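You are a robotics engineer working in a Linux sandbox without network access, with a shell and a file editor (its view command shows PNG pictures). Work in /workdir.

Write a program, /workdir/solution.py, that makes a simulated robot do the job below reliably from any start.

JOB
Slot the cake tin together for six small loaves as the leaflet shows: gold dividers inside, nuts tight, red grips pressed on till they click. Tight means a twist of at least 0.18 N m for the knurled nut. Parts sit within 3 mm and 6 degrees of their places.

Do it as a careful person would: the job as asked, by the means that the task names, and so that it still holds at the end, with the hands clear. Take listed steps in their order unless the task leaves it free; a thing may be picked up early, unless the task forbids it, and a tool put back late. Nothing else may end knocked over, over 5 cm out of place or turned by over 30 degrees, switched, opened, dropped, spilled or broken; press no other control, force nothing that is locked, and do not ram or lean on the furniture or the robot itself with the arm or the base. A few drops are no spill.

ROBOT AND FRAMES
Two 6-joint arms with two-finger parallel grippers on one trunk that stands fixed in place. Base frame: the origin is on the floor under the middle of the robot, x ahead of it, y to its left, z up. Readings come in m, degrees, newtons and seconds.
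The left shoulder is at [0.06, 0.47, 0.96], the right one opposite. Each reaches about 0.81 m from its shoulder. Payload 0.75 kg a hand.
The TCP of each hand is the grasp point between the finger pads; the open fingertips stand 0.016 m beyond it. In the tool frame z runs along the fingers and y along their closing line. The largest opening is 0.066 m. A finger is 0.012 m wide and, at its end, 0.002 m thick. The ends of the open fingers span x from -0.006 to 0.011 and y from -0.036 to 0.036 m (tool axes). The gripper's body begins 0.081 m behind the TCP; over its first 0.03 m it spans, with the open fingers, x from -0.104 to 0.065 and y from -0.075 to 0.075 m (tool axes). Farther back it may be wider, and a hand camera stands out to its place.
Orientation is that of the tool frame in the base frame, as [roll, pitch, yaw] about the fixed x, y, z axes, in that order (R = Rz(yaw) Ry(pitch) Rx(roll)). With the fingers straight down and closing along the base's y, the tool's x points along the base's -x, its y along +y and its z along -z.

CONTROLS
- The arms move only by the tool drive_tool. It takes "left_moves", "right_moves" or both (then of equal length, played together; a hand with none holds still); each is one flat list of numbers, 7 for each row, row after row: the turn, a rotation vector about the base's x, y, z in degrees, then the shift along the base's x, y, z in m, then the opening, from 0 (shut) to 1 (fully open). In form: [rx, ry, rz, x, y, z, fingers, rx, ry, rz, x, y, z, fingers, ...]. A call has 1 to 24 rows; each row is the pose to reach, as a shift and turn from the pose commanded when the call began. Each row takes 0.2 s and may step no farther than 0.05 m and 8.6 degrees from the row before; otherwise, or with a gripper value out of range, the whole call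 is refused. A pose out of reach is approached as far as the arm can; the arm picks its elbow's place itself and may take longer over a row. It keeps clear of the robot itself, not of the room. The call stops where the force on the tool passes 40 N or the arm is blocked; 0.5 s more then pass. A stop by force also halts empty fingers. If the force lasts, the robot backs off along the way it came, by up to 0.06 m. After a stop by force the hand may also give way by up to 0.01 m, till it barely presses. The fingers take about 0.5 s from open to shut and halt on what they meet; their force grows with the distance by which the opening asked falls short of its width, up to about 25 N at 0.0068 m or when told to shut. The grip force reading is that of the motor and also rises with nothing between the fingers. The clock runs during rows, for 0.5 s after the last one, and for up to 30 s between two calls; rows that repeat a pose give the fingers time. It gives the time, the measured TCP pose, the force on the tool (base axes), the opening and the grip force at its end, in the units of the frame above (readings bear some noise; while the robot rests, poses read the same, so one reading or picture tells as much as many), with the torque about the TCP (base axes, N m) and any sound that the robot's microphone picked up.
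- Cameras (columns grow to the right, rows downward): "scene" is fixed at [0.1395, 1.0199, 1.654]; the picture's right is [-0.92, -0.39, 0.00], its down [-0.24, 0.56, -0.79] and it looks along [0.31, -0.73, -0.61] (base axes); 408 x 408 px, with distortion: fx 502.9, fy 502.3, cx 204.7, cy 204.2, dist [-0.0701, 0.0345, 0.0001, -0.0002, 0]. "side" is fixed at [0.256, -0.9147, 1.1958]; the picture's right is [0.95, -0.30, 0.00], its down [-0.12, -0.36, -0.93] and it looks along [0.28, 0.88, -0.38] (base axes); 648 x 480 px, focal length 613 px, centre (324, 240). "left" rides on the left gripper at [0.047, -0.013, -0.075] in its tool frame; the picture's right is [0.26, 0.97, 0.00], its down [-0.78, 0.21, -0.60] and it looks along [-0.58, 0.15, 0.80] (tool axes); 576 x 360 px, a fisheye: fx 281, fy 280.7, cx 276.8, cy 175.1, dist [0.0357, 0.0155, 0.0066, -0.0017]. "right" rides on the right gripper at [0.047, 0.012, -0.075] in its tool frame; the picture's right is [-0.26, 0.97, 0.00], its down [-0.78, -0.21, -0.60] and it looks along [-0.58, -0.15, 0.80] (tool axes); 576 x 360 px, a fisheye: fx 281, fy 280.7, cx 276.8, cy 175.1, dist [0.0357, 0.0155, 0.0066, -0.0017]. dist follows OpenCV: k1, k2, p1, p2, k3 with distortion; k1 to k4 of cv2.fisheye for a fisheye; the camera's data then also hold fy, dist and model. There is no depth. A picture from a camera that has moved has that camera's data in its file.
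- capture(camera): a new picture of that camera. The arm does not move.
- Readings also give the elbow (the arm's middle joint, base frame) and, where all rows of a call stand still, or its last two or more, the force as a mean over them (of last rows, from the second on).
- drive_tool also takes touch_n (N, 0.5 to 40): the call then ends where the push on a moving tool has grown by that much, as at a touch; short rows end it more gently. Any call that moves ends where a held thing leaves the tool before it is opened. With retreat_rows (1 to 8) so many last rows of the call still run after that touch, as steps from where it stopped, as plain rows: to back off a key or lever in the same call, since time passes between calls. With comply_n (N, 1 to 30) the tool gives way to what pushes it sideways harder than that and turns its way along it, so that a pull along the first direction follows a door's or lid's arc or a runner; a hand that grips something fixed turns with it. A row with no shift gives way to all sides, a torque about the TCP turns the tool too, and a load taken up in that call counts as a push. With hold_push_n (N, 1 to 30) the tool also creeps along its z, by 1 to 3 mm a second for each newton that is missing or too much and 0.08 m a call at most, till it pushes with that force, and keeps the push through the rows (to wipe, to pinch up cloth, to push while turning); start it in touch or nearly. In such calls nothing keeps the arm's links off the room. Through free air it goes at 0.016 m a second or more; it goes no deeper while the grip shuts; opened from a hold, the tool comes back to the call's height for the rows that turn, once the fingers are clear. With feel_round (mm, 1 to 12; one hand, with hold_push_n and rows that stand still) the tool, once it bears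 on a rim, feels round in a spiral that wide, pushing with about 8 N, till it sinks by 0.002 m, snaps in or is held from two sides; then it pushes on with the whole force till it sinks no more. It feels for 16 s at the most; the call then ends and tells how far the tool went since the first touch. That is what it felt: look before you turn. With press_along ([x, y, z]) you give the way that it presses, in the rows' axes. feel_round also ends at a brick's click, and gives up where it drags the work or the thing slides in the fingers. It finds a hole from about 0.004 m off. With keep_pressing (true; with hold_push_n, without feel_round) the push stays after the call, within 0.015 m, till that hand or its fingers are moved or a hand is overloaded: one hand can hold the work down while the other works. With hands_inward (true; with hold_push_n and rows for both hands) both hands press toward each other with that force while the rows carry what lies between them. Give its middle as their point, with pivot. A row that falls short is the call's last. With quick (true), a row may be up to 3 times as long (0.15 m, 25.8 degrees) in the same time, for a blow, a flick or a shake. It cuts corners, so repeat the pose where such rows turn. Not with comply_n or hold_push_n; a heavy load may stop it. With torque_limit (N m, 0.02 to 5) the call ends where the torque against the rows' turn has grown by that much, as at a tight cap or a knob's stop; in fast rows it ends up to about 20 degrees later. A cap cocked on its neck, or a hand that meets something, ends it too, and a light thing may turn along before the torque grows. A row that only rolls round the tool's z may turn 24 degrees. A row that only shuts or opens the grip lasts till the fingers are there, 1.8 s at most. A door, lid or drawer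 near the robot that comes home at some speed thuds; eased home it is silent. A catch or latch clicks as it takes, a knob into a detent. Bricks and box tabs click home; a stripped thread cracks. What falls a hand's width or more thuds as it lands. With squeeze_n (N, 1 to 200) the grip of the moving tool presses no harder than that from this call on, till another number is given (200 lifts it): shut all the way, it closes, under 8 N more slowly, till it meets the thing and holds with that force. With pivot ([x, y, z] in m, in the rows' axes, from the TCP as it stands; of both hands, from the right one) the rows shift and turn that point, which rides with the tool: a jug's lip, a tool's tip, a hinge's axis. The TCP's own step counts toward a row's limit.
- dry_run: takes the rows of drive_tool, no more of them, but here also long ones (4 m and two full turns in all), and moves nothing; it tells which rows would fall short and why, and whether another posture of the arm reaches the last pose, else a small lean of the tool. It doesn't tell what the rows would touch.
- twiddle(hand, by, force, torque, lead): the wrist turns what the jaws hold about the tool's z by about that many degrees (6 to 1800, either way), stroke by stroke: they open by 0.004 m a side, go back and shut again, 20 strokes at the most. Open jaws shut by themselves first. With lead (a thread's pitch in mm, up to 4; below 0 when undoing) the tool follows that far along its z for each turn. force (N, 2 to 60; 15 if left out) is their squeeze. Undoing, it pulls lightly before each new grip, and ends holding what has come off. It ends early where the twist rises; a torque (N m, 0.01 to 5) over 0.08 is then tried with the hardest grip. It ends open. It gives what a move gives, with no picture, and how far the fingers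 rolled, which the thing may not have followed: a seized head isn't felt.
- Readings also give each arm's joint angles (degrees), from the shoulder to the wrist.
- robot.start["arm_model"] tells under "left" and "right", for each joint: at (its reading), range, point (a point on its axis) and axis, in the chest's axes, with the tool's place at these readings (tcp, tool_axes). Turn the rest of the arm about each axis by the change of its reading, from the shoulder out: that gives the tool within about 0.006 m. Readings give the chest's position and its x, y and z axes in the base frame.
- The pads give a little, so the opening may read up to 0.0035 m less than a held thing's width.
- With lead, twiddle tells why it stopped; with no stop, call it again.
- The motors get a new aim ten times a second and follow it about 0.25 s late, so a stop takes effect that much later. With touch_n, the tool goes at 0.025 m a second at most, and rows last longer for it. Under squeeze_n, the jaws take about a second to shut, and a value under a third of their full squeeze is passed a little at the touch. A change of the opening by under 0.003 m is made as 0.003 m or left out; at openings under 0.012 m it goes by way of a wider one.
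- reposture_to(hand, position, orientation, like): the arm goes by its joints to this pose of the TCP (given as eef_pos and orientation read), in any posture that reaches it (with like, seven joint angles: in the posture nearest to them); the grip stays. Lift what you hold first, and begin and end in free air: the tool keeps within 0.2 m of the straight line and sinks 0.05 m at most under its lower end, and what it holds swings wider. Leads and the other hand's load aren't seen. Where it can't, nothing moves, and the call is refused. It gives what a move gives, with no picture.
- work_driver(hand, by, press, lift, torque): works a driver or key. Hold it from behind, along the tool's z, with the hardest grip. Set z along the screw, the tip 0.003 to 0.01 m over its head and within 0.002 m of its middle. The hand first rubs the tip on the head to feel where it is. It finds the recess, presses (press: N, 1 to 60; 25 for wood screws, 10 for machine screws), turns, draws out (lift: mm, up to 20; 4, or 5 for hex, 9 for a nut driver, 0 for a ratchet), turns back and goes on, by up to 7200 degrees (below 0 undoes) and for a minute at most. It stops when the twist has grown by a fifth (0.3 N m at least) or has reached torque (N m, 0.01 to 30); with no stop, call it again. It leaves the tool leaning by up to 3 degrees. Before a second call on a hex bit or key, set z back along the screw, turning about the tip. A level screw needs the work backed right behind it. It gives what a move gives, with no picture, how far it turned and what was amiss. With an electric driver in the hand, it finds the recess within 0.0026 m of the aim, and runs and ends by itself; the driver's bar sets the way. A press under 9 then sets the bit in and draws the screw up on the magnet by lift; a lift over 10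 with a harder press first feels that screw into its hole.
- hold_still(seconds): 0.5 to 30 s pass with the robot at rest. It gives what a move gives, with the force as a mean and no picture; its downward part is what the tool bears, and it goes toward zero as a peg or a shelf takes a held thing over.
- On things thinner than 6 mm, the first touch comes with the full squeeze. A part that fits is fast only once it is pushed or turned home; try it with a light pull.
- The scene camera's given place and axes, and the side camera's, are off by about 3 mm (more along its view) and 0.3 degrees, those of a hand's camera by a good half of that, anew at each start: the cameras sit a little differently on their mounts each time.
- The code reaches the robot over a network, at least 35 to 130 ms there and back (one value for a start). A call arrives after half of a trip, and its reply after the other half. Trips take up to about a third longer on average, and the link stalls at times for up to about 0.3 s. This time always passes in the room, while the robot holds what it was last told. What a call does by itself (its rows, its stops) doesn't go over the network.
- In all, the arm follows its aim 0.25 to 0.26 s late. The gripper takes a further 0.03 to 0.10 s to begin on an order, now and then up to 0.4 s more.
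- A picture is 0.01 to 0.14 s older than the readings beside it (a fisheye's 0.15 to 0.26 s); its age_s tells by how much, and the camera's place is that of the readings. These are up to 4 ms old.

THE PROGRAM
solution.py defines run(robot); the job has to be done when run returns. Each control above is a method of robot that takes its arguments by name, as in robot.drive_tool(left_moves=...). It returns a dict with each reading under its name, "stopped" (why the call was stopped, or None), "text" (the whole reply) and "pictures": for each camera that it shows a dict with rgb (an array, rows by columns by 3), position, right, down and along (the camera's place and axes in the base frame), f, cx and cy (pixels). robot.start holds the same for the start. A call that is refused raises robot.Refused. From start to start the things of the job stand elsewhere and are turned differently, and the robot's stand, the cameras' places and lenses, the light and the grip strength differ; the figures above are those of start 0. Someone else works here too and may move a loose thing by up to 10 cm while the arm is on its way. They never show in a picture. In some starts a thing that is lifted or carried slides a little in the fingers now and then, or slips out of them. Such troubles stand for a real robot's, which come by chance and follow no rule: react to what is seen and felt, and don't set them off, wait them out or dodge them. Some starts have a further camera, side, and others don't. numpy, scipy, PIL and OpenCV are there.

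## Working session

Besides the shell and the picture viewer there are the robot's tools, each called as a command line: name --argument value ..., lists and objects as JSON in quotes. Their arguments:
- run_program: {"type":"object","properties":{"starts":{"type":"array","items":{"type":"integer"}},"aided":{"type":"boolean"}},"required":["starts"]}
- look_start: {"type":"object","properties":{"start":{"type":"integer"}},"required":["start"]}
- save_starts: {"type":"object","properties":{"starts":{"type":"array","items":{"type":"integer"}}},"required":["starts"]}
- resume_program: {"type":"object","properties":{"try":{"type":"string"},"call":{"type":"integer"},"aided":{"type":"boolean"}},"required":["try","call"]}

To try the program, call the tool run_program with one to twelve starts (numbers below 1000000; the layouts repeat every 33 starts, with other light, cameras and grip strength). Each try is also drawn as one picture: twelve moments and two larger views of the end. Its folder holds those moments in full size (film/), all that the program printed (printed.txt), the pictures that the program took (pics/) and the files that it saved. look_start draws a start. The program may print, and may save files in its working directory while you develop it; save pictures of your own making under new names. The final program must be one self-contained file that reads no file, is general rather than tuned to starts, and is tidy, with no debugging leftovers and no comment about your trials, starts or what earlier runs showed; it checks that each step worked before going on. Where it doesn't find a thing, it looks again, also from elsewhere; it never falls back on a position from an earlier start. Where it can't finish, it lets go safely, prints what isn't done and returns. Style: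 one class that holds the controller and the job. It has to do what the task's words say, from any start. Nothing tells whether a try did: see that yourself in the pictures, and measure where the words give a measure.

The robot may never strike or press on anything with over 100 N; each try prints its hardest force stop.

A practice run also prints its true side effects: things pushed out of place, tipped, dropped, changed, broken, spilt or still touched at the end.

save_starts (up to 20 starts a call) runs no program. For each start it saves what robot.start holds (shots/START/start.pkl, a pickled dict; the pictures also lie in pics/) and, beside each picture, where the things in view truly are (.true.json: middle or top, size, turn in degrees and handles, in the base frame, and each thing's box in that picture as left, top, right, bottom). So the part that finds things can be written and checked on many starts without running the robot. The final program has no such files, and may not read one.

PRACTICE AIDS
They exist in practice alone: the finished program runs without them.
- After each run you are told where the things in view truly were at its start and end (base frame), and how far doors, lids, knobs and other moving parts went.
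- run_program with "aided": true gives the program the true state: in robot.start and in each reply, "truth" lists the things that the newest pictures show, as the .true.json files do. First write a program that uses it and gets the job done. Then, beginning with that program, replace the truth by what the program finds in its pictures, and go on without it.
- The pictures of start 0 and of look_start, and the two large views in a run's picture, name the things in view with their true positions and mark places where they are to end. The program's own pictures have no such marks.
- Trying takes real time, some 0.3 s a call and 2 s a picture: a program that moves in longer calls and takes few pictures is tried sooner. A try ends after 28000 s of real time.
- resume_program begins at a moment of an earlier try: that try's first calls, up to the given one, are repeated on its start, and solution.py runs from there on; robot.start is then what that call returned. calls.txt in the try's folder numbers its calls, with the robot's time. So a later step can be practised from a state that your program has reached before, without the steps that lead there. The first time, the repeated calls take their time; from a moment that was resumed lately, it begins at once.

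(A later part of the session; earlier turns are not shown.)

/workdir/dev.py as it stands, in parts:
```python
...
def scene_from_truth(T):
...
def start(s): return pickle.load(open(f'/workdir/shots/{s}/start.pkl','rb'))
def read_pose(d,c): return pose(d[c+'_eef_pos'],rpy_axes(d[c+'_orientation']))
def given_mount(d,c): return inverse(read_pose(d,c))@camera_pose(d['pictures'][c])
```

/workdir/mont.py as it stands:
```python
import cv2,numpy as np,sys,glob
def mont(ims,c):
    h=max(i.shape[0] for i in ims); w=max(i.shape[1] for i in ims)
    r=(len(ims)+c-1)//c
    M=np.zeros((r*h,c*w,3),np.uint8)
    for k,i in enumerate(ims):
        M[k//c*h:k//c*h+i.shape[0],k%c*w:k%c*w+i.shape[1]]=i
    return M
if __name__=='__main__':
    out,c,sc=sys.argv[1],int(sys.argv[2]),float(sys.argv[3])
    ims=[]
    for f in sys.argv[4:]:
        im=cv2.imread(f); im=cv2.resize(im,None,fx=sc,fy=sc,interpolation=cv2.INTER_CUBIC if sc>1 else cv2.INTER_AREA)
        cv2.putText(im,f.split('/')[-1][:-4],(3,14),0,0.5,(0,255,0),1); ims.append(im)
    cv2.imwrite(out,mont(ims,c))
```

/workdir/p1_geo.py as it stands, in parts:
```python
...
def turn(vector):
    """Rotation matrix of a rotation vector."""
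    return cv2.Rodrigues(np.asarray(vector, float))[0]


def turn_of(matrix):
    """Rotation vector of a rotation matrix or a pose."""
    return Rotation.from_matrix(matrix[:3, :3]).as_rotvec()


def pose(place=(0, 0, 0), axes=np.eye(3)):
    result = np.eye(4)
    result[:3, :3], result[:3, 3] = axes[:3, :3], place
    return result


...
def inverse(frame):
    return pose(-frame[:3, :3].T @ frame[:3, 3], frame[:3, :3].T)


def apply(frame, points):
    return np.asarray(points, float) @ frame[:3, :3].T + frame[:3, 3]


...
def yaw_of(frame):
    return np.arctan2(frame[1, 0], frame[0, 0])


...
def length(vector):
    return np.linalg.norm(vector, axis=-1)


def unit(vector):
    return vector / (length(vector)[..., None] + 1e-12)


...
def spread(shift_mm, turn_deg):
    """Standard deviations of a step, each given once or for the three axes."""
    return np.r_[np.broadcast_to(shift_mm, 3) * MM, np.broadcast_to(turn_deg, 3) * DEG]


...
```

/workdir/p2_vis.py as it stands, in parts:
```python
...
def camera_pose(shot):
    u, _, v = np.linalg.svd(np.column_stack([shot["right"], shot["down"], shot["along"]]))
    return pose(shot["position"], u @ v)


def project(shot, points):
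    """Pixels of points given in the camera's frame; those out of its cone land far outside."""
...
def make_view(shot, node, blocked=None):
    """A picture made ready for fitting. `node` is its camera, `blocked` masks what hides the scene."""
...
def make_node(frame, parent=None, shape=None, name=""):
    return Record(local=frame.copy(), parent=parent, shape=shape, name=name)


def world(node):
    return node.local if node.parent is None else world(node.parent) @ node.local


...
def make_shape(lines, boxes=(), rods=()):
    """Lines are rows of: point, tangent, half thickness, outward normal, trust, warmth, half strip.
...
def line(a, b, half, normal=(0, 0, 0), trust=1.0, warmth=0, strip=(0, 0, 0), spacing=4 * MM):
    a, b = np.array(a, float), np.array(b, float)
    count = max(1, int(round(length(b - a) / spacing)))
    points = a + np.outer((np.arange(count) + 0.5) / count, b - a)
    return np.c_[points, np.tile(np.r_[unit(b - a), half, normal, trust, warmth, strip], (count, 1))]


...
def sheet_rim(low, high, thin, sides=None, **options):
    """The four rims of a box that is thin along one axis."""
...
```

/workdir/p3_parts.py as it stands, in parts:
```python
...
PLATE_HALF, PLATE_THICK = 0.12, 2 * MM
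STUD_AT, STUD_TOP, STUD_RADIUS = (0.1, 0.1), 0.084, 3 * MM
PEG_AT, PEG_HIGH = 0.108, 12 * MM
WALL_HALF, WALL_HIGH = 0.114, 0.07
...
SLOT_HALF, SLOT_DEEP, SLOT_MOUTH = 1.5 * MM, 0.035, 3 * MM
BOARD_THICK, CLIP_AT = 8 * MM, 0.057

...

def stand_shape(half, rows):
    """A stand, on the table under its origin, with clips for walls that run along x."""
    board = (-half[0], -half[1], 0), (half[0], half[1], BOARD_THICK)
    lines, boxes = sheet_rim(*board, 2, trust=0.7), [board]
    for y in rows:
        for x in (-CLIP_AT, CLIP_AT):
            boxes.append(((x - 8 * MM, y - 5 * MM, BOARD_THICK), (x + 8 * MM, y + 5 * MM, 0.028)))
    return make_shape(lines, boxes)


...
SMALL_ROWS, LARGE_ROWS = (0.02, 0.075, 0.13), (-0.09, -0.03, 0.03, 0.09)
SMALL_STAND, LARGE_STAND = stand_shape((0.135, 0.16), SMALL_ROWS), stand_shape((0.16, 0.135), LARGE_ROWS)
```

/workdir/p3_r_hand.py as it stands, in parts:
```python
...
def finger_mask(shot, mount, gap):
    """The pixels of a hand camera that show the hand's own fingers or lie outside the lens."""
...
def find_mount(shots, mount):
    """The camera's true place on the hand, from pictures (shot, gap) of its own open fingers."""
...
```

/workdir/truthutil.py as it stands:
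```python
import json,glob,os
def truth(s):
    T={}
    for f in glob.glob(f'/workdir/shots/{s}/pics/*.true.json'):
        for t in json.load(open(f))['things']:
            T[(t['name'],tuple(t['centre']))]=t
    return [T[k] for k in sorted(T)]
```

View /workdir/v/a.png

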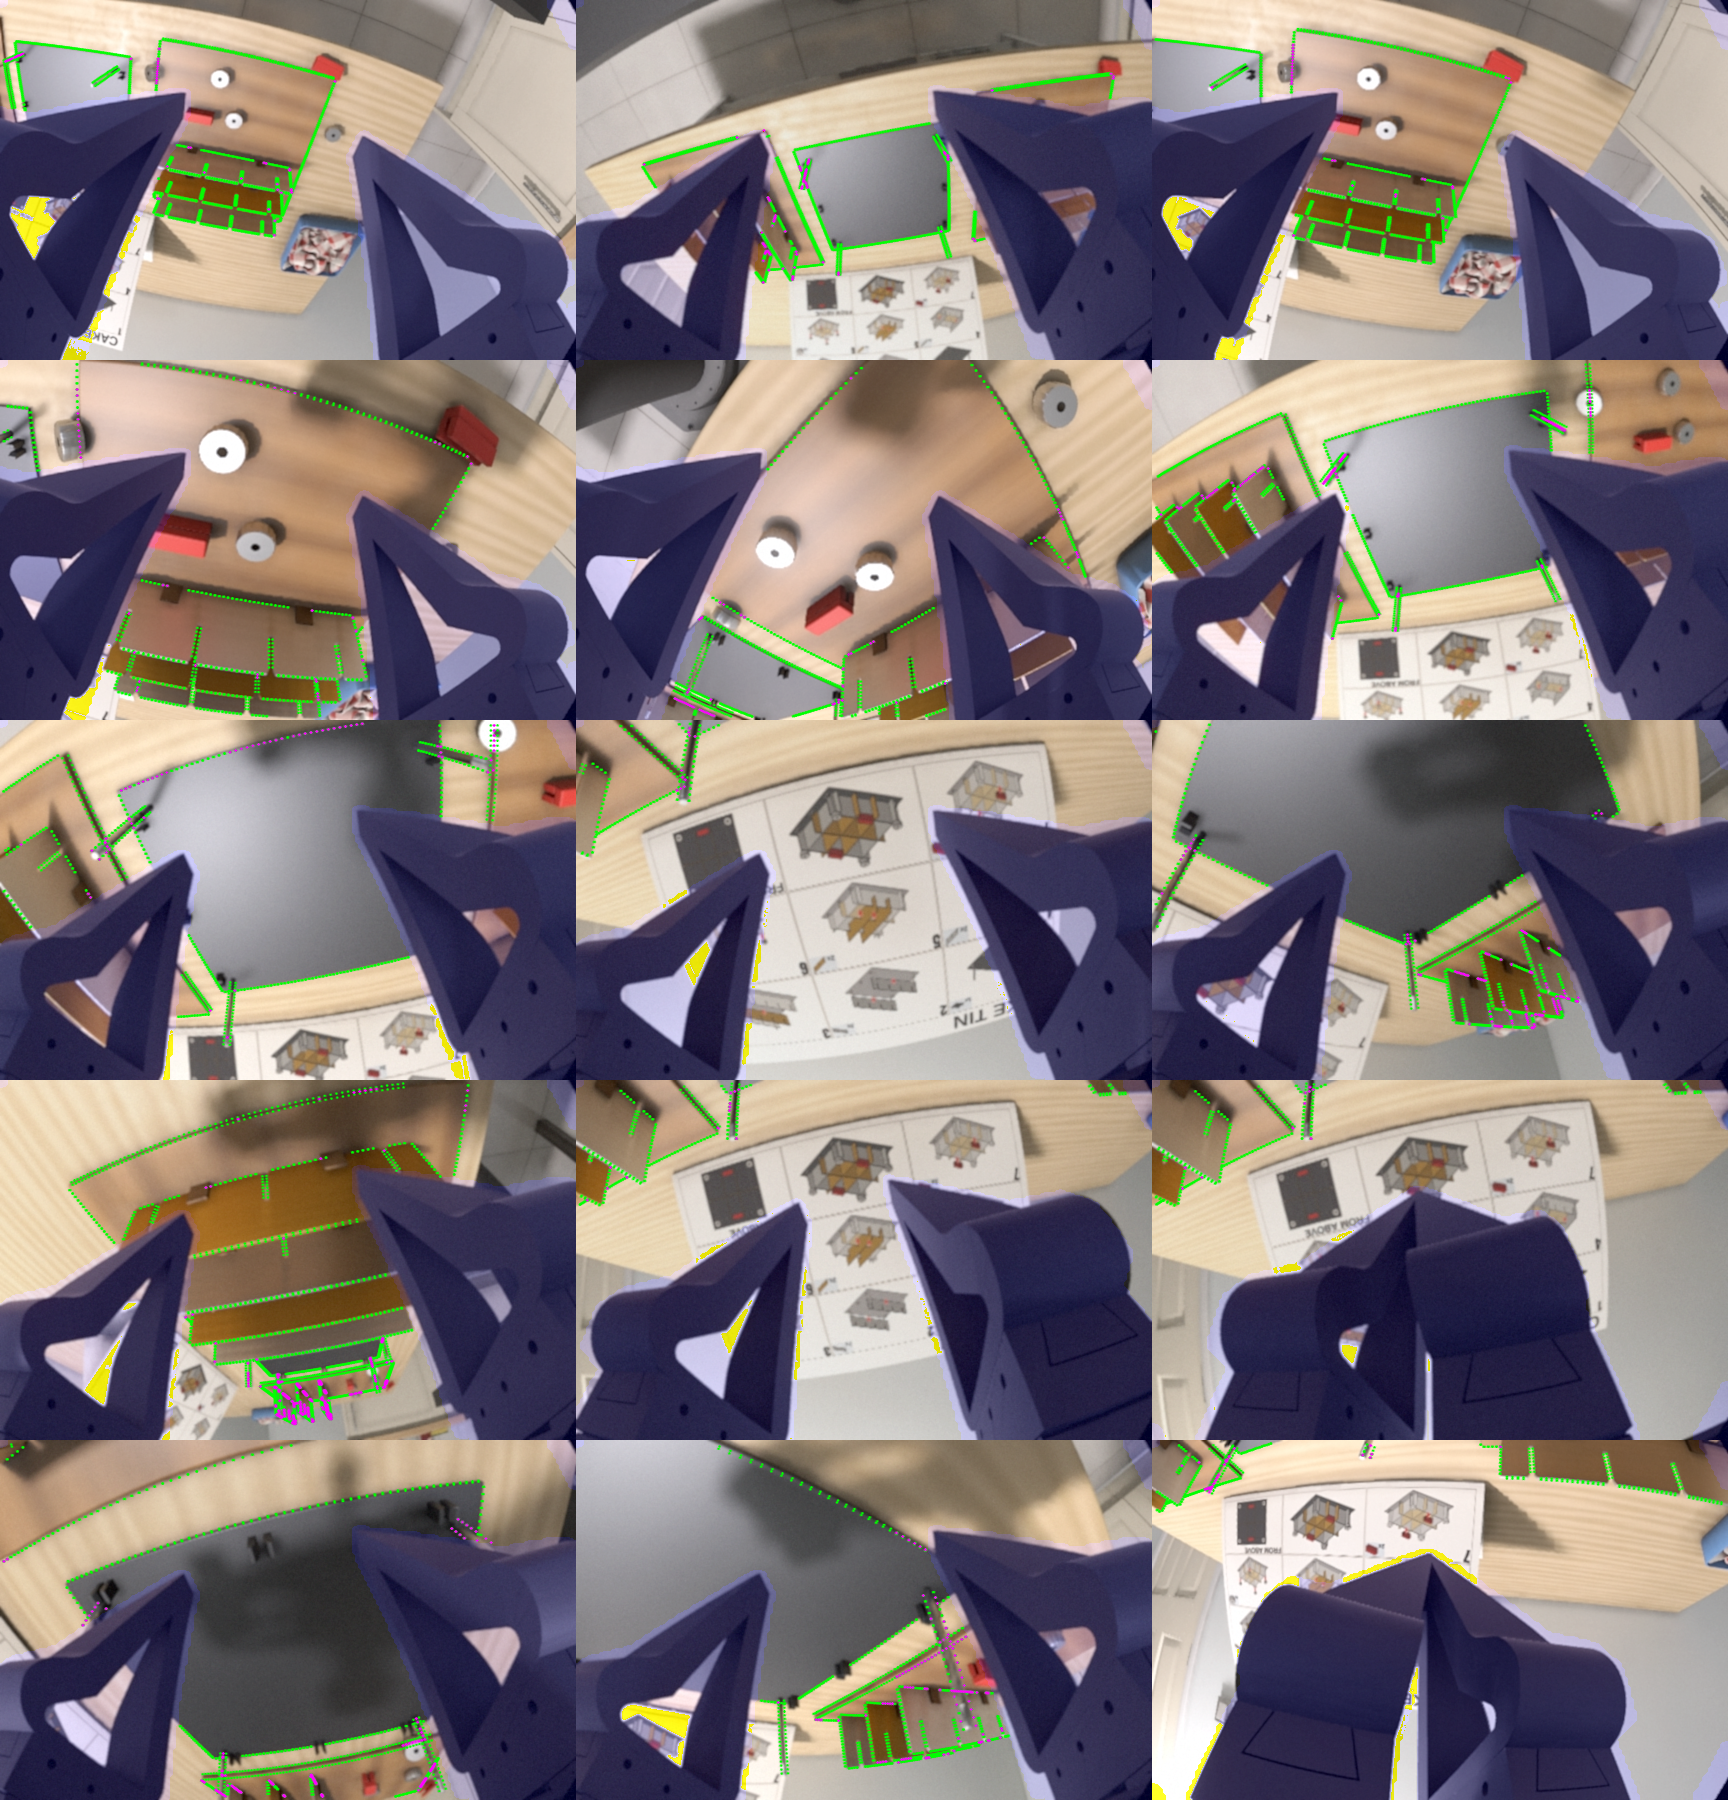

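```bash
cd /workdir; cat > t.py <<'E'
from dev import *
D=pickle.load(open('runs/004_start0/log.pkl','rb')); L=D['log']; Mv=D['moves']; d=start(0)
D3=pickle.load(open('runs/003_start0/log.pkl','rb'))
plate,small,large,walls=scene_from_truth(truth(0)); B=[plate,small,large]+walls
G={c:given_mount(d,c) for c in('left','right')}
Mt={c:find_mount([(d['pictures'][c],0.0659)],G[c])[0] for c in G}
items=[(d['pictures'][c],c,0.0659) for c in G]+[(r['pictures'][c],c,0.0659) for r in D3 for c in r['pictures'] if c in G]+[(L[i]['pictures'][c],c,Mv[L[i]['n_moves']-1][3][c+'_finger_gap']) for i in (0,5,6,7,8,9,10,11,12,25,26) for c in L[i]['pictures']]
V=[];F=[];H0=[]
for shot,c,gap in items:
    H=camera_pose(shot)@inverse(G[c]); hand=make_node(H); cam=make_node(Mt[c],hand)
    v=make_view(shot,cam,finger_mask(shot,Mt[c],gap))
    r=fit([v],B,[(hand,spread(3,3))],draws=8000); V.append(v); F.append((hand,spread(3,1)));H0.append(H)
for c in('side','scene'):
    shot=d['pictures'][c]; cam=make_node(camera_pose(shot)); v=make_view(shot,cam); fit([v],B,[(cam,spread(4,0.4))]); V.append(v);F.append((cam,spread(2,0.2)))
slab=(-PLATE_HALF,-PLATE_HALF,0),(PLATE_HALF,PLATE_HALF,PLATE_THICK)
plate.shape=make_shape([line((0,0,-1),(0,0,-1.001),0*X)],PLATE.boxes)
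rims=[make_node(np.eye(4),plate,make_shape([l])) for l in sheet_rim(*slab,2,warmth=1)]
studs=[make_node(np.eye(4),plate,make_shape([line((0,0,-1),(0,0,-1.001),0*X)],[],[r])) for r in PLATE.rods]
F2=F+[(b,spread((1,1,0),(0,0,0.5))) for b in B[:3]]+[(w,spread((1,0.5,0.3),(1,0,0.2))) for w in walls]+[(s,spread((2,2,0),0)) for s in studs]+[(s,spread((1,1,0),0)) for s in rims]
for it in range(3):
    t=time.time(); r=fit(V,B+rims+studs,F2,draws=0,rounds=3); print(r.total,time.time()-t)
for b in B[:3]: print(b.name,b.local[:3,3],yaw_of(b.local)/DEG)
for w in walls: print(w.local[:3,3]*1000,turn_of(w.local)/DEG)
for s,rod in zip(studs,PLATE.rods): print('stud',(s.local[:2,3]+rod[:2])*1000)
for s in rims: print('rim',s.shape.lines[0,9:12],s.local[:3,3]*1000)
for (h,_),H,it in zip(F,H0,items): print(it[1],np.round(H[:3,3],2),np.round((h.local-H)[:3,3]*1000,1),np.round(H[:3,:3]@turn_of(inverse(H)@h.local)/DEG,2))
pickle.dump(([ (v.shot,world(v.node)) for v in V],plate.local,small.local,large.local),open('bundle0.pkl','wb'))
E
python3 t.py
```

```text
0.7236103330046421 5.846260070800781
0.7246701022703711 5.816953659057617
0.7248937600113479 5.885086297988892
plate [ 0.54  -0.076  0.74 ] -91.16298288392362
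small [0.5452 0.2309 0.74  ] -89.98478139417446
large [ 0.5295 -0.3622  0.74  ] -1.216202850389949
[-0.1427 19.9313  8.3452] [ 0.1218 -0.0001  0.1066]
[-0.0945 74.9586  7.9841] [-0.3029  0.0001  0.0964]
[  0.0691 130.3367   7.5457] [-0.2164  0.     -0.043 ]
[  0.6653 -89.9667   7.7451] [ 0.1006 -0.     -0.1283]
[  0.7992 -30.0178   8.0329] [-0.0337 -0.0001 -0.1165]
[ 1.0497 29.7071  7.9748] [-0.1621 -0.     -0.0886]
[ 1.2011 89.6179  8.1637] [-0.2504  0.      0.0145]
stud [-98.6482 -99.1422]
stud [-98.8329  98.7108]
stud [ 98.8791 -98.8463]
stud [98.8971 98.5186]
rim [-1. -0. -0.] [-0.8936  0.      0.    ]
rim [1. 0. 0.] [0.8359 0.     0.    ]
rim [-0. -1. -0.] [ 0.     -0.8359  0.    ]
rim [0. 1. 0.] [-0.      1.0242  0.    ]
left [0.33 0.25 1.09] [-4.2  1.3 -2.1] [ 0.5  -1.15 -0.06]
right [ 0.28 -0.07  1.04] [-4.7  1.   2.2] [1.8  1.82 0.93]
left [0.36 0.25 1.  ] [-1.9  2.7 -0.7] [ 0.39 -0.87 -0.43]
left [0.41 0.22 0.84] [-1.1  1.8 -0.7] [ 0.52 -0.42 -0.66]
left [0.46 0.2  0.8 ] [-0.8  1.5 -0. ] [ 0.42 -0.08 -0.58]
left [0.47 0.23 0.81] [-1.   0.3  0.2] [ 0.07 -0.04 -0.67]
left [0.41 0.28 0.83] [-1.   1.2  0. ] [ 0.75 -0.1  -0.42]
left [0.37 0.38 0.81] [-0.7 -2.9  3.9] [ 1.56 -0.01 -0.39]
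right [ 0.42 -0.08  0.95] [-2.1 -0.9  2.1] [2.33 1.47 0.8 ]
right [ 0.46 -0.08  0.86] [-1.5 -0.6  1.8] [2.26 1.39 0.37]
right [ 0.58 -0.08  0.92] [-2.6 -2.5 -0.6] [1.58 1.67 0.67]
right [ 0.64 -0.1   0.88] [-1.5 -3.3  3. ] [2.16 2.03 0.39]
right [ 0.51 -0.09  0.83] [-0.2 -1.3  2.5] [ 2.08  0.64 -0.1 ]
right [ 0.49 -0.02  0.79] [ 1.  -2.3  2.9] [ 2.01  0.47 -0.4 ]
right [ 0.4  -0.36  0.95] [-0.3  0.3  1. ] [2.54 0.15 0.15]
right [ 0.52 -0.5   0.86] [ 1.1 -1.   2.3] [ 2.17 -0.99 -0.44]
right [ 0.6  -0.1   0.93] [-1.1 -3.5 -1. ] [1.23 1.46 0.3 ]
right [ 0.53 -0.14  0.79] [-0.1 -0.6  1.4] [2.14 1.1  0.04]
right [ 0.53 -0.17  0.76] [-1.  -1.2  0.7] [ 1.98  0.58 -0.09]
right [ 0.52 -0.17  0.76] [-1.4 -3.8 -0.7] [ 1.09  0.71 -0.57]
right [ 0.53 -0.19  0.79] [-0.5 -0.8  0.7] [2.44 0.81 0.03]
right [ 0.53 -0.    0.78] [ 3.5 -3.6  4.8] [ 2.19  0.11 -0.43]
right [0.53 0.02 0.77] [ 3.7 -5.2  3.1] [ 1.86  0.47 -0.77]
right [ 0.43 -0.04  0.78] [ 0.5 -2.3  1.1] [ 1.73  0.62 -0.74]
left [0.6  0.1  0.94] [-0.6 -0.9 -0.9] [ 0.55 -0.59 -0.37]
left [0.49 0.2  0.8 ] [-0.8 -0.6  0.1] [ 0.63  0.02 -0.6 ]
left [0.48 0.18 0.8 ] [-1.7 -0.3 -1.1] [ 0.9   0.09 -0.79]
```

```bash
cd /workdir; cat >> dev.py <<'E'
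def rectify(shot,cam,F,u,v,w,ur,vr,res=10,gamma=0.6,grid=5):
    """plane in frame F through point w, axes u, v (mm ranges)"""
    us=np.arange(ur[0],ur[1],1/res); vs=np.arange(vr[1],vr[0],-1/res)
    P=(us[None,:,None]*u+vs[:,None,None]*v+np.array(w))*MM
    px=project(shot,apply(inverse(cam)@F,P)).astype(np.float32)
    im=cv2.remap(shot['rgb'][...,::-1].copy(),px[...,0],px[...,1],cv2.INTER_CUBIC)
    im=(255*(im/255.)**gamma).astype(np.uint8)
    for a in range(int(np.ceil(ur[0]/grid))*grid,int(ur[1]),grid):
        if a%(2*grid)==0: cv2.putText(im,str(a),(int((a-ur[0])*res)-8,12),0,0.4,(0,255,255),1)
        for b in range(int(np.ceil(vr[0]/grid))*grid,int(vr[1]),grid): cv2.circle(im,(int((a-ur[0])*res),int((vr[1]-b)*res)),1,(0,255,0),-1)
    for b in range(int(np.ceil(vr[0]/grid))*grid,int(vr[1]),grid):
        if b%(2*grid)==0: cv2.putText(im,str(b),(0,int((vr[1]-b)*res)+4),0,0.4,(0,255,255),1)
    return im
E
cat > t.py <<'E'
from dev import *
V,P,S,Lg=pickle.load(open('bundle0.pkl','rb'))
ims=[rectify(*V[22],P,Y,Z,(-104,0,0),(-20,20),(-8,25),12),rectify(*V[20],P,Y,Z,(112,0,0),(-20,20),(-8,25),12),rectify(*V[18],P,X,Z,(0,-6,0),(90,130),(-8,25),12),
rectify(*V[23],P,Y,Z,(-99,0,0),(-120,-80),(60,93),12),rectify(*V[23],P,X,Z,(0,-120,0),(-30,10),(-13,20),12),rectify(*V[20],P,Y,Z,(120,0,0),(10,50),(-13,20),12),
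rectify(*V[5],S,X,Z,(0,19,8),(-50,-10),(45,78),12),rectify(*V[4],S,X,Z,(0,19,8),(10,50),(20,53),12),rectify(*V[5],S,X,Z,(0,15,8),(-80,-40),(-5,28),12),
rectify(*V[15],Lg,X,Z,(0,-91,8),(-20,20),(-3,30),12),rectify(*V[-2],Lg,X,Z,(0,-91,8),(-20,20),(-3,30),12),rectify(*V[-2],Lg,X,Z,(0,-95,8),(-80,-40),(-5,28),12)]
cv2.imwrite('v/a.png',mont(ims,3))
E
python3 t.py
```

```text
(no output)
```

View /workdir/v/a.png

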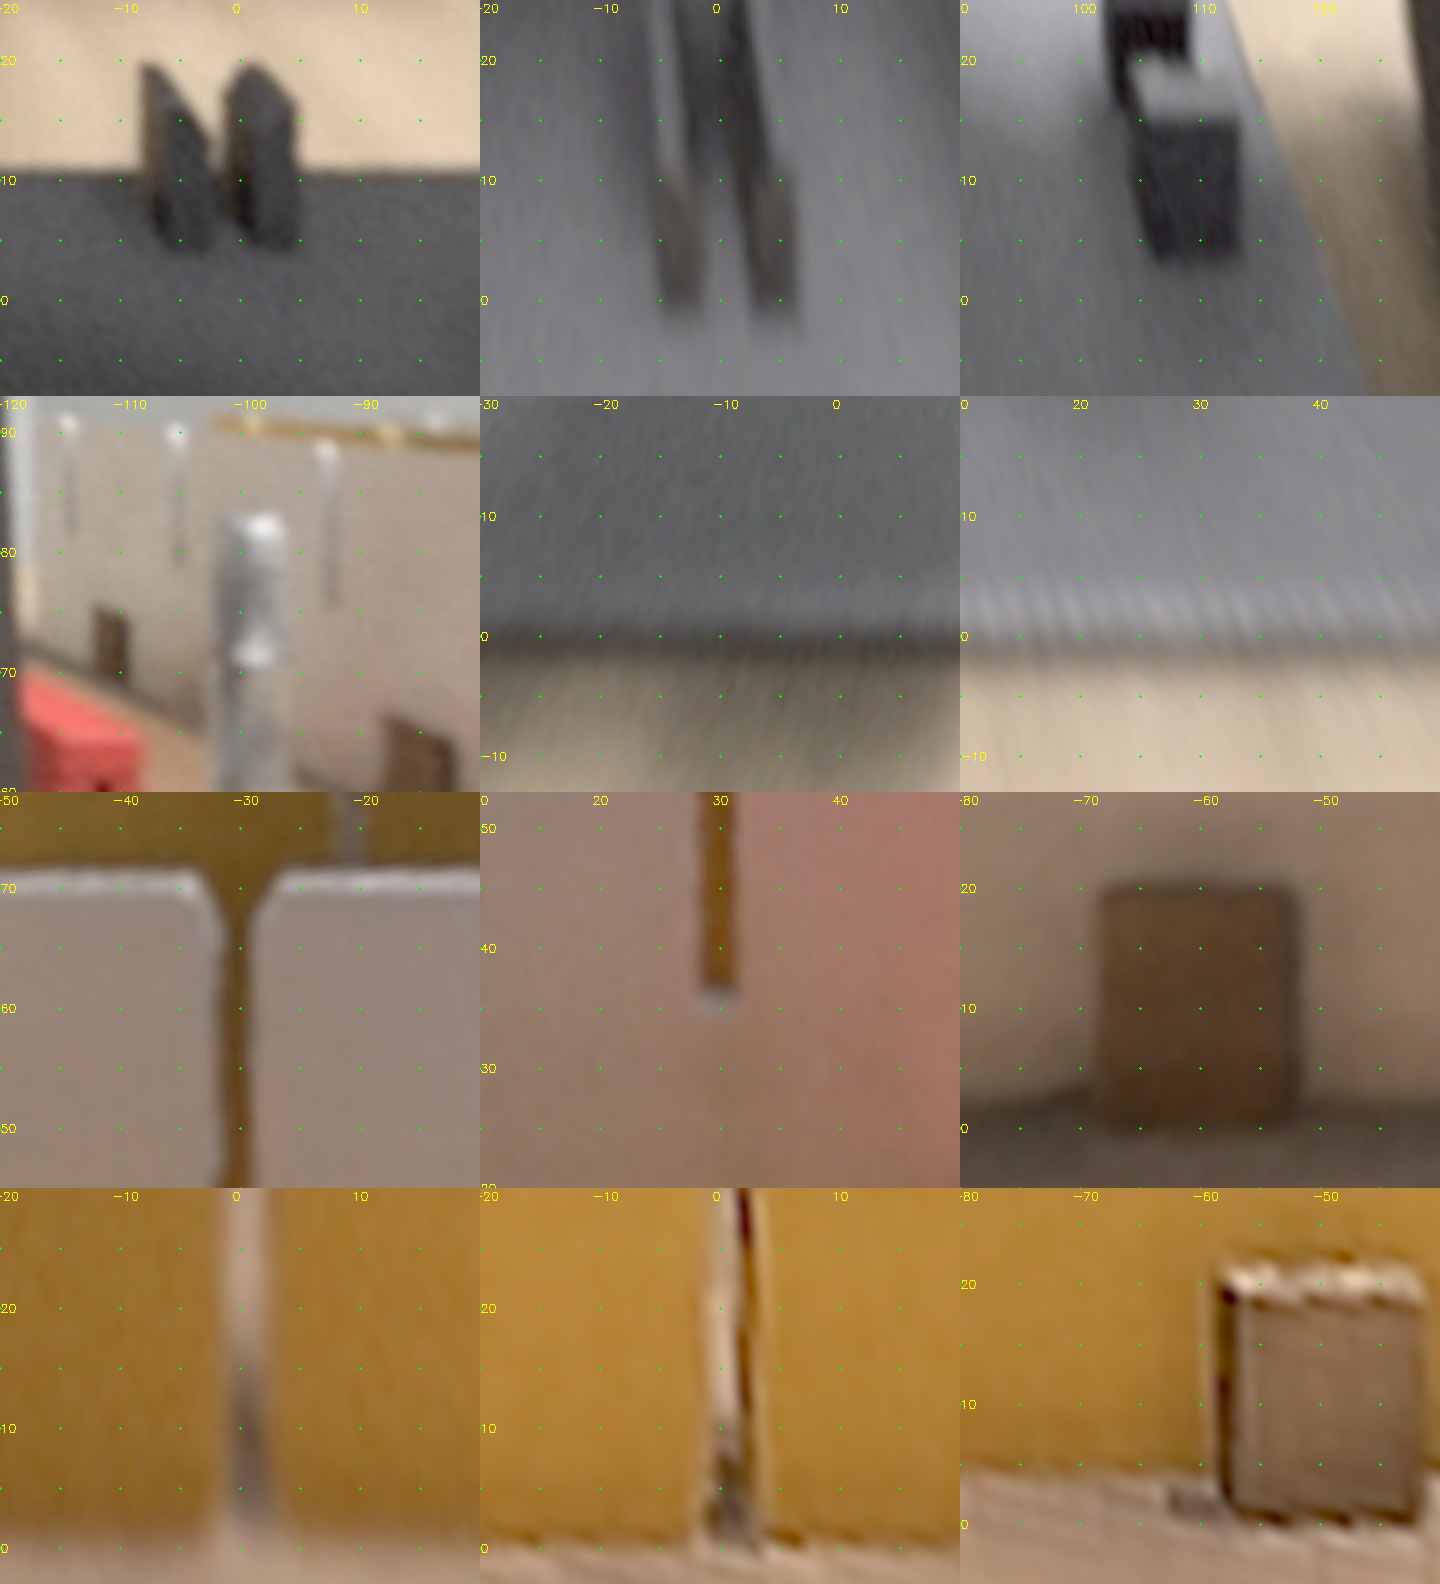

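```bash
cd /workdir; sed -i 's/STUD_AT, STUD_TOP, STUD_RADIUS = (0.1, 0.1), 0.084, 3 \* MM/STUD_AT, STUD_TOP, STUD_RADIUS = (0.099, 0.099), 0.084, 3 * MM/; s/PEG_AT, PEG_HIGH = 0.108, 12 \* MM/PEG_AT, PEG_HIGH = 0.108, 18 * MM/; s/BOARD_THICK, CLIP_AT = 8 \* MM, 0.057/BOARD_THICK = 8 * MM/; s/def stand_shape(half, rows):/def stand_shape(half, rows, clip_at):/; s/for x in (-CLIP_AT, CLIP_AT):/for x in (-clip_at, clip_at):/; s/stand_shape((0.135, 0.16), SMALL_ROWS), stand_shape((0.16, 0.135), LARGE_ROWS)/stand_shape((0.135, 0.16), SMALL_ROWS, 0.06), stand_shape((0.16, 0.135), LARGE_ROWS, 0.05)/' p3_parts.py
cat > p3_s_arm.py <<'E'

# ---------------------------------------------------------------- the arms

def arm_geometry(start, side):
    """Link lengths and joint ranges of an arm. Joints are counted as on the right arm, in radians."""
    model = start["arm_model"][side]
    shoulder, elbow, wrist = (np.array(model["point"][i]) for i in (1, 3, 5))
    signs = np.array([-1, 1, 1, -1, 1, -1]) if side == "left" else np.ones(6)
    used = [0, 1, 3, 4, 5, 6]
    upper = elbow - shoulder
    at = np.array(model["at"])[used] * DEG
    outward = turn(signs[0] * at[0] * Z) @ X
    return Record(shoulder=shoulder + start["chest position"], upper=length(upper), fore=length(wrist - elbow),
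                  hand=length(model["tcp"] - wrist), crook=np.arctan2(upper @ outward, upper[2]) - at[1],
                  limits=np.sort(np.array(model["range"])[used] * DEG * signs[:, None], 1))


def forward(arm, joints):
    """The tool's pose at these joint angles, with the elbow and the wrist."""
    waist = turn(joints[0] * Z)
    elbow = arm.shoulder + arm.upper * waist @ turn((joints[1] + arm.crook) * Y) @ Z
    forearm = waist @ turn((joints[1] + joints[2]) * Y)
    wrist = elbow + arm.fore * forearm @ Z
    axes = forearm @ turn(joints[3] * Z) @ turn(joints[4] * Y) @ turn(joints[5] * Z)
    return pose(wrist + arm.hand * axes @ Z, axes), elbow, wrist


def stretch(arm, tool):
    """The distance from the shoulder to the wrist, as a share of the straight arm."""
    return length(tool[:3, 3] - arm.hand * tool[:3, 2] - arm.shoulder) / (arm.upper + arm.fore)


def backward(arm, tool):
    """The joint angles of a tool pose, with the elbow up and the wrist bent down."""
    wrist = tool[:3, 3] - arm.hand * tool[:3, 2] - arm.shoulder
    bend = np.arccos(np.clip((wrist @ wrist - arm.upper ** 2 - arm.fore ** 2) / (2 * arm.upper * arm.fore), -1, 1))
    waist = np.arctan2(wrist[1], wrist[0])
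    lift = (np.arctan2(np.hypot(*wrist[:2]), wrist[2]) - arm.crook
            - np.arctan2(arm.fore * np.sin(bend), arm.upper + arm.fore * np.cos(bend)))
    rest = (turn(waist * Z) @ turn((lift + bend + arm.crook) * Y)).T @ tool[:3, :3]
    return np.array([waist, lift, bend + arm.crook, np.arctan2(rest[1, 2], rest[0, 2]),
                     np.arccos(np.clip(rest[2, 2], -1, 1)), np.arctan2(rest[2, 1], -rest[2, 0])])


def jacobian(arm, joints):
    """How the tool shifts and turns, in base axes, with each joint."""
    tool, elbow, wrist = forward(arm, joints)
    pitch = turn(joints[0] * Z) @ Y
    forearm = unit(wrist - elbow)
    axes = np.array([Z, pitch, pitch, forearm, turn(joints[3] * forearm) @ pitch, tool[:3, 2]])
    points = np.array([arm.shoulder, arm.shoulder, elbow, wrist, wrist, wrist])
    return np.vstack([np.cross(axes, tool[:3, 3] - points).T, axes.T])

E
cat > t.py <<'E'
from dev import *
D=pickle.load(open('runs/004_start0/log.pkl','rb')); Mv=D['moves']; d=D['start']
A={c:arm_geometry(d,c) for c in('left','right')}; print(A['left'],A['right'].crook/DEG)
prev={c:backward(A[c],read_pose(d,c)) for c in A}
for h,R,p,r in Mv:
    a=A[h]; qc=backward(a,pose(p,R)); qm=backward(a,read_pose(r,h)); sg=np.array([-1,1,1,-1,1,-1]) if h=='left' else 1
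    qr=np.array(r[h+'_joint angles'])[[0,1,3,4,5,6]]*sg
    print(h[0],'q',np.round(qr).astype(int),'dq',np.round((qc-prev[h])/DEG).astype(int),'err',np.round((qm-qc)/DEG,2),'ik-read',np.round(np.abs(qm/DEG-qr).max(),2),'F',r[h+'_ft_force'])
    prev[h]=qc
E
python3 t.py
```

```text
namespace(shoulder=array([0.0601, 0.4701, 0.9598]), upper=np.float64(0.30587204841240395), fore=np.float64(0.30004381346730014), hand=np.float64(0.19972333363931213), crook=np.float64(0.19591101073499398), limits=array([[-3.0543,  3.0543],
       [-1.8151,  1.2217],
       [ 0.0349,  3.1067],
       [-3.0543,  3.0543],
       [-1.8326,  2.1991],
       [-3.0543,  3.0543]])) 11.223771818535875
r q [ 42  44  55 -31  53  54] dq [-19  25 -12 -32 -41  -6] err [-0.28 -1.27  2.8   0.57 -1.23 -0.53] ik-read 0.08 F [-6.0, -4.4, -0.1]
r q [ 42  45  55 -31  53  54] dq [0 0 0 0 0 0] err [-0.26 -1.2   2.71  0.47 -1.26 -0.45] ik-read 0.12 F [-5.8, -5.0, 0.4]
r q [ 42  45  55 -31  53  54] dq [0 0 0 0 0 0] err [-0.28 -1.18  2.6   0.44 -1.28 -0.41] ik-read 0.16 F [-6.4, -5.6, 0.5]
r q [ 42  45  55 -31  53  54] dq [0 0 0 0 0 0] err [-0.28 -1.12  2.44  0.47 -1.2  -0.47] ik-read 0.1 F [-5.6, -4.4, -0.1]
r q [ 42  45  55 -31  53  54] dq [0 0 0 0 0 0] err [-0.3  -1.13  2.43  0.56 -1.28 -0.54] ik-read 0.11 F [-4.2, -4.1, 0.5]
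r q [ 42  45  55 -31  53  54] dq [0 0 0 0 0 0] err [-0.28 -1.1   2.45  0.54 -1.48 -0.42] ik-read 0.13 F [-1.5, -2.4, 0.3]
r q [42 37 61  0 82 42] dq [  0  -9   8  32  29 -13] err [-0.06  0.79  0.77  0.26 -1.12  0.1 ] ik-read 0.11 F [6.0, 6.2, 0.6]
r q [34 54 42  0 84 35] dq [ -7  18 -20   0   2  -7] err [-0.3  -1.11  2.34  0.48 -1.07 -0.15] ik-read 0.21 F [-9.1, -6.1, -0.7]
r q [34 58 47  0 75 34] dq [  0   4   5   0 -10   0] err [-0.31 -1.18  1.49  0.45 -0.74 -0.33] ik-read 0.08 F [1.6, 1.0, 2.3]
r q [32 57 55  1 69 32] dq [-2 -3  8  0 -6 -2] err [-0.36  0.6   1.67  0.59 -0.85 -0.39] ik-read 0.18 F [9.2, 6.0, -2.5]
r q [ 37  46  80 -17  41  48] dq [  5 -11  25 -18 -28  17] err [-0.37  0.7   1.04  0.95 -0.57 -1.09] ik-read 0.1 F [5.2, 4.5, -2.8]
r q [35 54 42  0 84 35] dq [ -2  10 -39  18  44 -15] err [ 0.07 -0.99  2.    0.53 -1.14  0.02] ik-read 0.17 F [-8.6, -5.4, -0.9]
r q [ 30  49  54   1  80 -60] dq [ -4  -8  16   0  -8 -94] err [-0.24  2.14 -1.55  0.95  2.22 -0.51] ik-read 0.12 F [9.4, 5.9, -0.9]
r q [ 30  52  58   1  71 -60] dq [ 0  6  3  0 -9  0] err [-0.43  0.18 -0.86  1.02  1.75 -0.98] ik-read 0.05 F [0.8, -0.2, 1.7]
r q [ 35  57  37   9  82 -56] dq [  4   4 -21   8  11   3] err [-0.36  0.83 -0.98  1.05  2.06 -0.49] ik-read 0.12 F [-8.7, -5.4, 0.1]
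r q [ 38  62  49  30  46 -54] dq [  4   5  11  21 -37   3] err [-0.5   0.01 -0.53  0.7   2.05 -0.73] ik-read 0.16 F [0.9, 0.5, 1.8]
r q [ 39  64  49  36  41 -58] dq [ 1  2 -1  6 -4 -5] err [-0.36 -0.21  0.67  0.5   1.69 -0.43] ik-read 0.24 F [-4.4, -4.6, 2.6]
r q [ 37  35  77  18  43 -33] dq [ -2 -31  29 -20   3  26] err [-0.52  1.54 -0.22  2.1   0.78 -2.06] ik-read 0.2 F [6.1, 5.0, -1.5]
r q [49 39 62 -2 70 19] dq [ 11   7 -17 -20  28  51] err [-0.45 -0.68  1.4   0.93 -0.5  -0.63] ik-read 0.25 F [-4.6, -6.1, -1.6]
r q [49 43 81  3 36 -3] dq [  0   4  20   4 -35 -21] err [-0.47 -0.9   0.72  2.11  0.22 -2.07] ik-read 0.12 F [1.5, 0.3, 0.7]
r q [49 41 62 -2 69 19] dq [  0  -4 -20  -4  35  21] err [-0.27  0.62  1.96  1.17 -0.95 -1.14] ik-read 0.11 F [0.7, -0.2, -3.5]
r q [ 31   4  97   4  70 -14] dq [-17 -37  37   6  -1 -34] err [-0.5   0.94 -1.    1.27  1.19 -0.63] ik-read 0.15 F [5.4, 3.4, -0.3]
l q [-37  38  63  11  41 -17] dq [  2  39 -24  12 -55  21] err [ 0.02 -0.15  1.05 -0.72  0.18  0.36] ik-read 0.15 F [-5.6, 4.8, -0.6]
l q [-37  38  63  11  41 -17] dq [0 0 0 0 0 0] err [ 0.02 -0.14  1.03 -0.68  0.1   0.34] ik-read 0.09 F [-5.0, 3.2, 0.0]
l q [-37  38  63  11  40 -17] dq [0 0 0 0 0 0] err [ 0.04 -0.16  1.08 -0.69 -0.25  0.36] ik-read 0.08 F [-4.0, 2.7, 0.1]
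l q [-37  38  63  11  40 -17] dq [0 0 0 0 0 0] err [ 0.06 -0.16  1.13 -0.54 -0.38  0.41] ik-read 0.13 F [-3.5, 2.5, 0.5]
l q [-37  38  63  11  40 -17] dq [0 0 0 0 0 0] err [ 0.1  -0.15  1.14 -0.73 -0.43  0.58] ik-read 0.14 F [-3.1, 2.1, 0.5]
l q [-37  38  63  11  40 -17] dq [0 0 0 0 0 0] err [ 0.09 -0.14  1.13 -0.72 -0.43  0.57] ik-read 0.23 F [-2.1, 1.6, 0.4]
l q [-46  35  57   0  90 -46] dq [ -9  -5  -6 -12  50 -28] err [-0.13  0.85  1.32  0.4  -0.74 -0.03] ik-read 0.06 F [-0.3, 1.1, -2.7]
r q [ 30  15  95  60  56 -90] dq [ -2  11  -3  58 -14 -77] err [-0.18  0.21 -0.36 -0.44  1.72  0.89] ik-read 0.11 F [-4.7, -2.2, -1.4]
l q [-46  34  56  -1  92  44] dq [ 0  0  0  0  0 90] err [ 0.29  0.74 -0.08 -0.94  0.81  0.17] ik-read 0.04 F [-3.6, 4.4, -3.2]
l q [-46  34  55  -1  92  44] dq [0 0 0 0 0 0] err [ 0.27  0.73 -0.14 -0.86  0.81  0.15] ik-read 0.05 F [-2.1, 2.7, -2.0]
l q [-46  34  56   0  90 -46] dq [  0   0   0   0   0 -90] err [ 0.01  0.66  0.86  0.12 -0.38 -0.19] ik-read 0.12 F [-0.3, 1.4, -1.7]
r q [ 31   4  98   4  70 -15] dq [  2 -11   3 -58  14  77] err [-0.75  0.71 -0.04  1.34  1.   -1.23] ik-read 0.06 F [-0.6, 0.0, -2.5]
l q [-28  31  76 -10  69  65] dq [ 17  -3  21  -9 -23 110] err [ 0.26  0.08 -0.6  -0.57  1.22  0.09] ik-read 0.08 F [1.0, -0.5, 1.8]
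l q [-23  37  90 -32  48  88] dq [  5   7  13 -23 -21  23] err [ 0.28 -0.13 -0.17 -0.18  1.35  0.44] ik-read 0.08 F [-0.5, -1.0, 1.0]
l q [-21  39  94 -55  48 109] dq [  3   1   4 -24  -1  21] err [ 0.19 -0.15 -0.33  0.41  0.98 -0.11] ik-read 0.13 F [0.7, -0.2, 2.1]
l q [-28  32  77 -10  68  65] dq [ -8  -8 -17  46  21 -44] err [ 0.4   1.73  0.5  -1.09  0.59  0.66] ik-read 0.07 F [0.7, -0.2, -3.3]
l q [-17   8 121  -1  53  82] dq [ 11 -24  45   9 -17  17] err [ 0.45  1.05 -1.06 -1.3   2.19  1.07] ik-read 0.06 F [3.0, -1.4, 0.4]
l q [ -4  20 125 -38  44 125] dq [ 13  13   4 -39  -8  44] err [ 0.17 -0.26 -0.65  0.68  1.84 -0.54] ik-read 0.06 F [1.3, -0.6, 1.1]
l q [-17   7 123  -1  51  33] dq [-13 -13  -4  39   8 -93] err [ 0.54  0.37  0.72 -1.    0.48  1.16] ik-read 0.06 F [0.4, 0.1, -4.1]
l q [-21  17 125  -1  38 -11] dq [ -3  11   2   0 -13 -44] err [ 0.37 -1.04  0.67 -0.83 -0.14  0.92] ik-read 0.06 F [-1.0, 0.5, 2.1]
```

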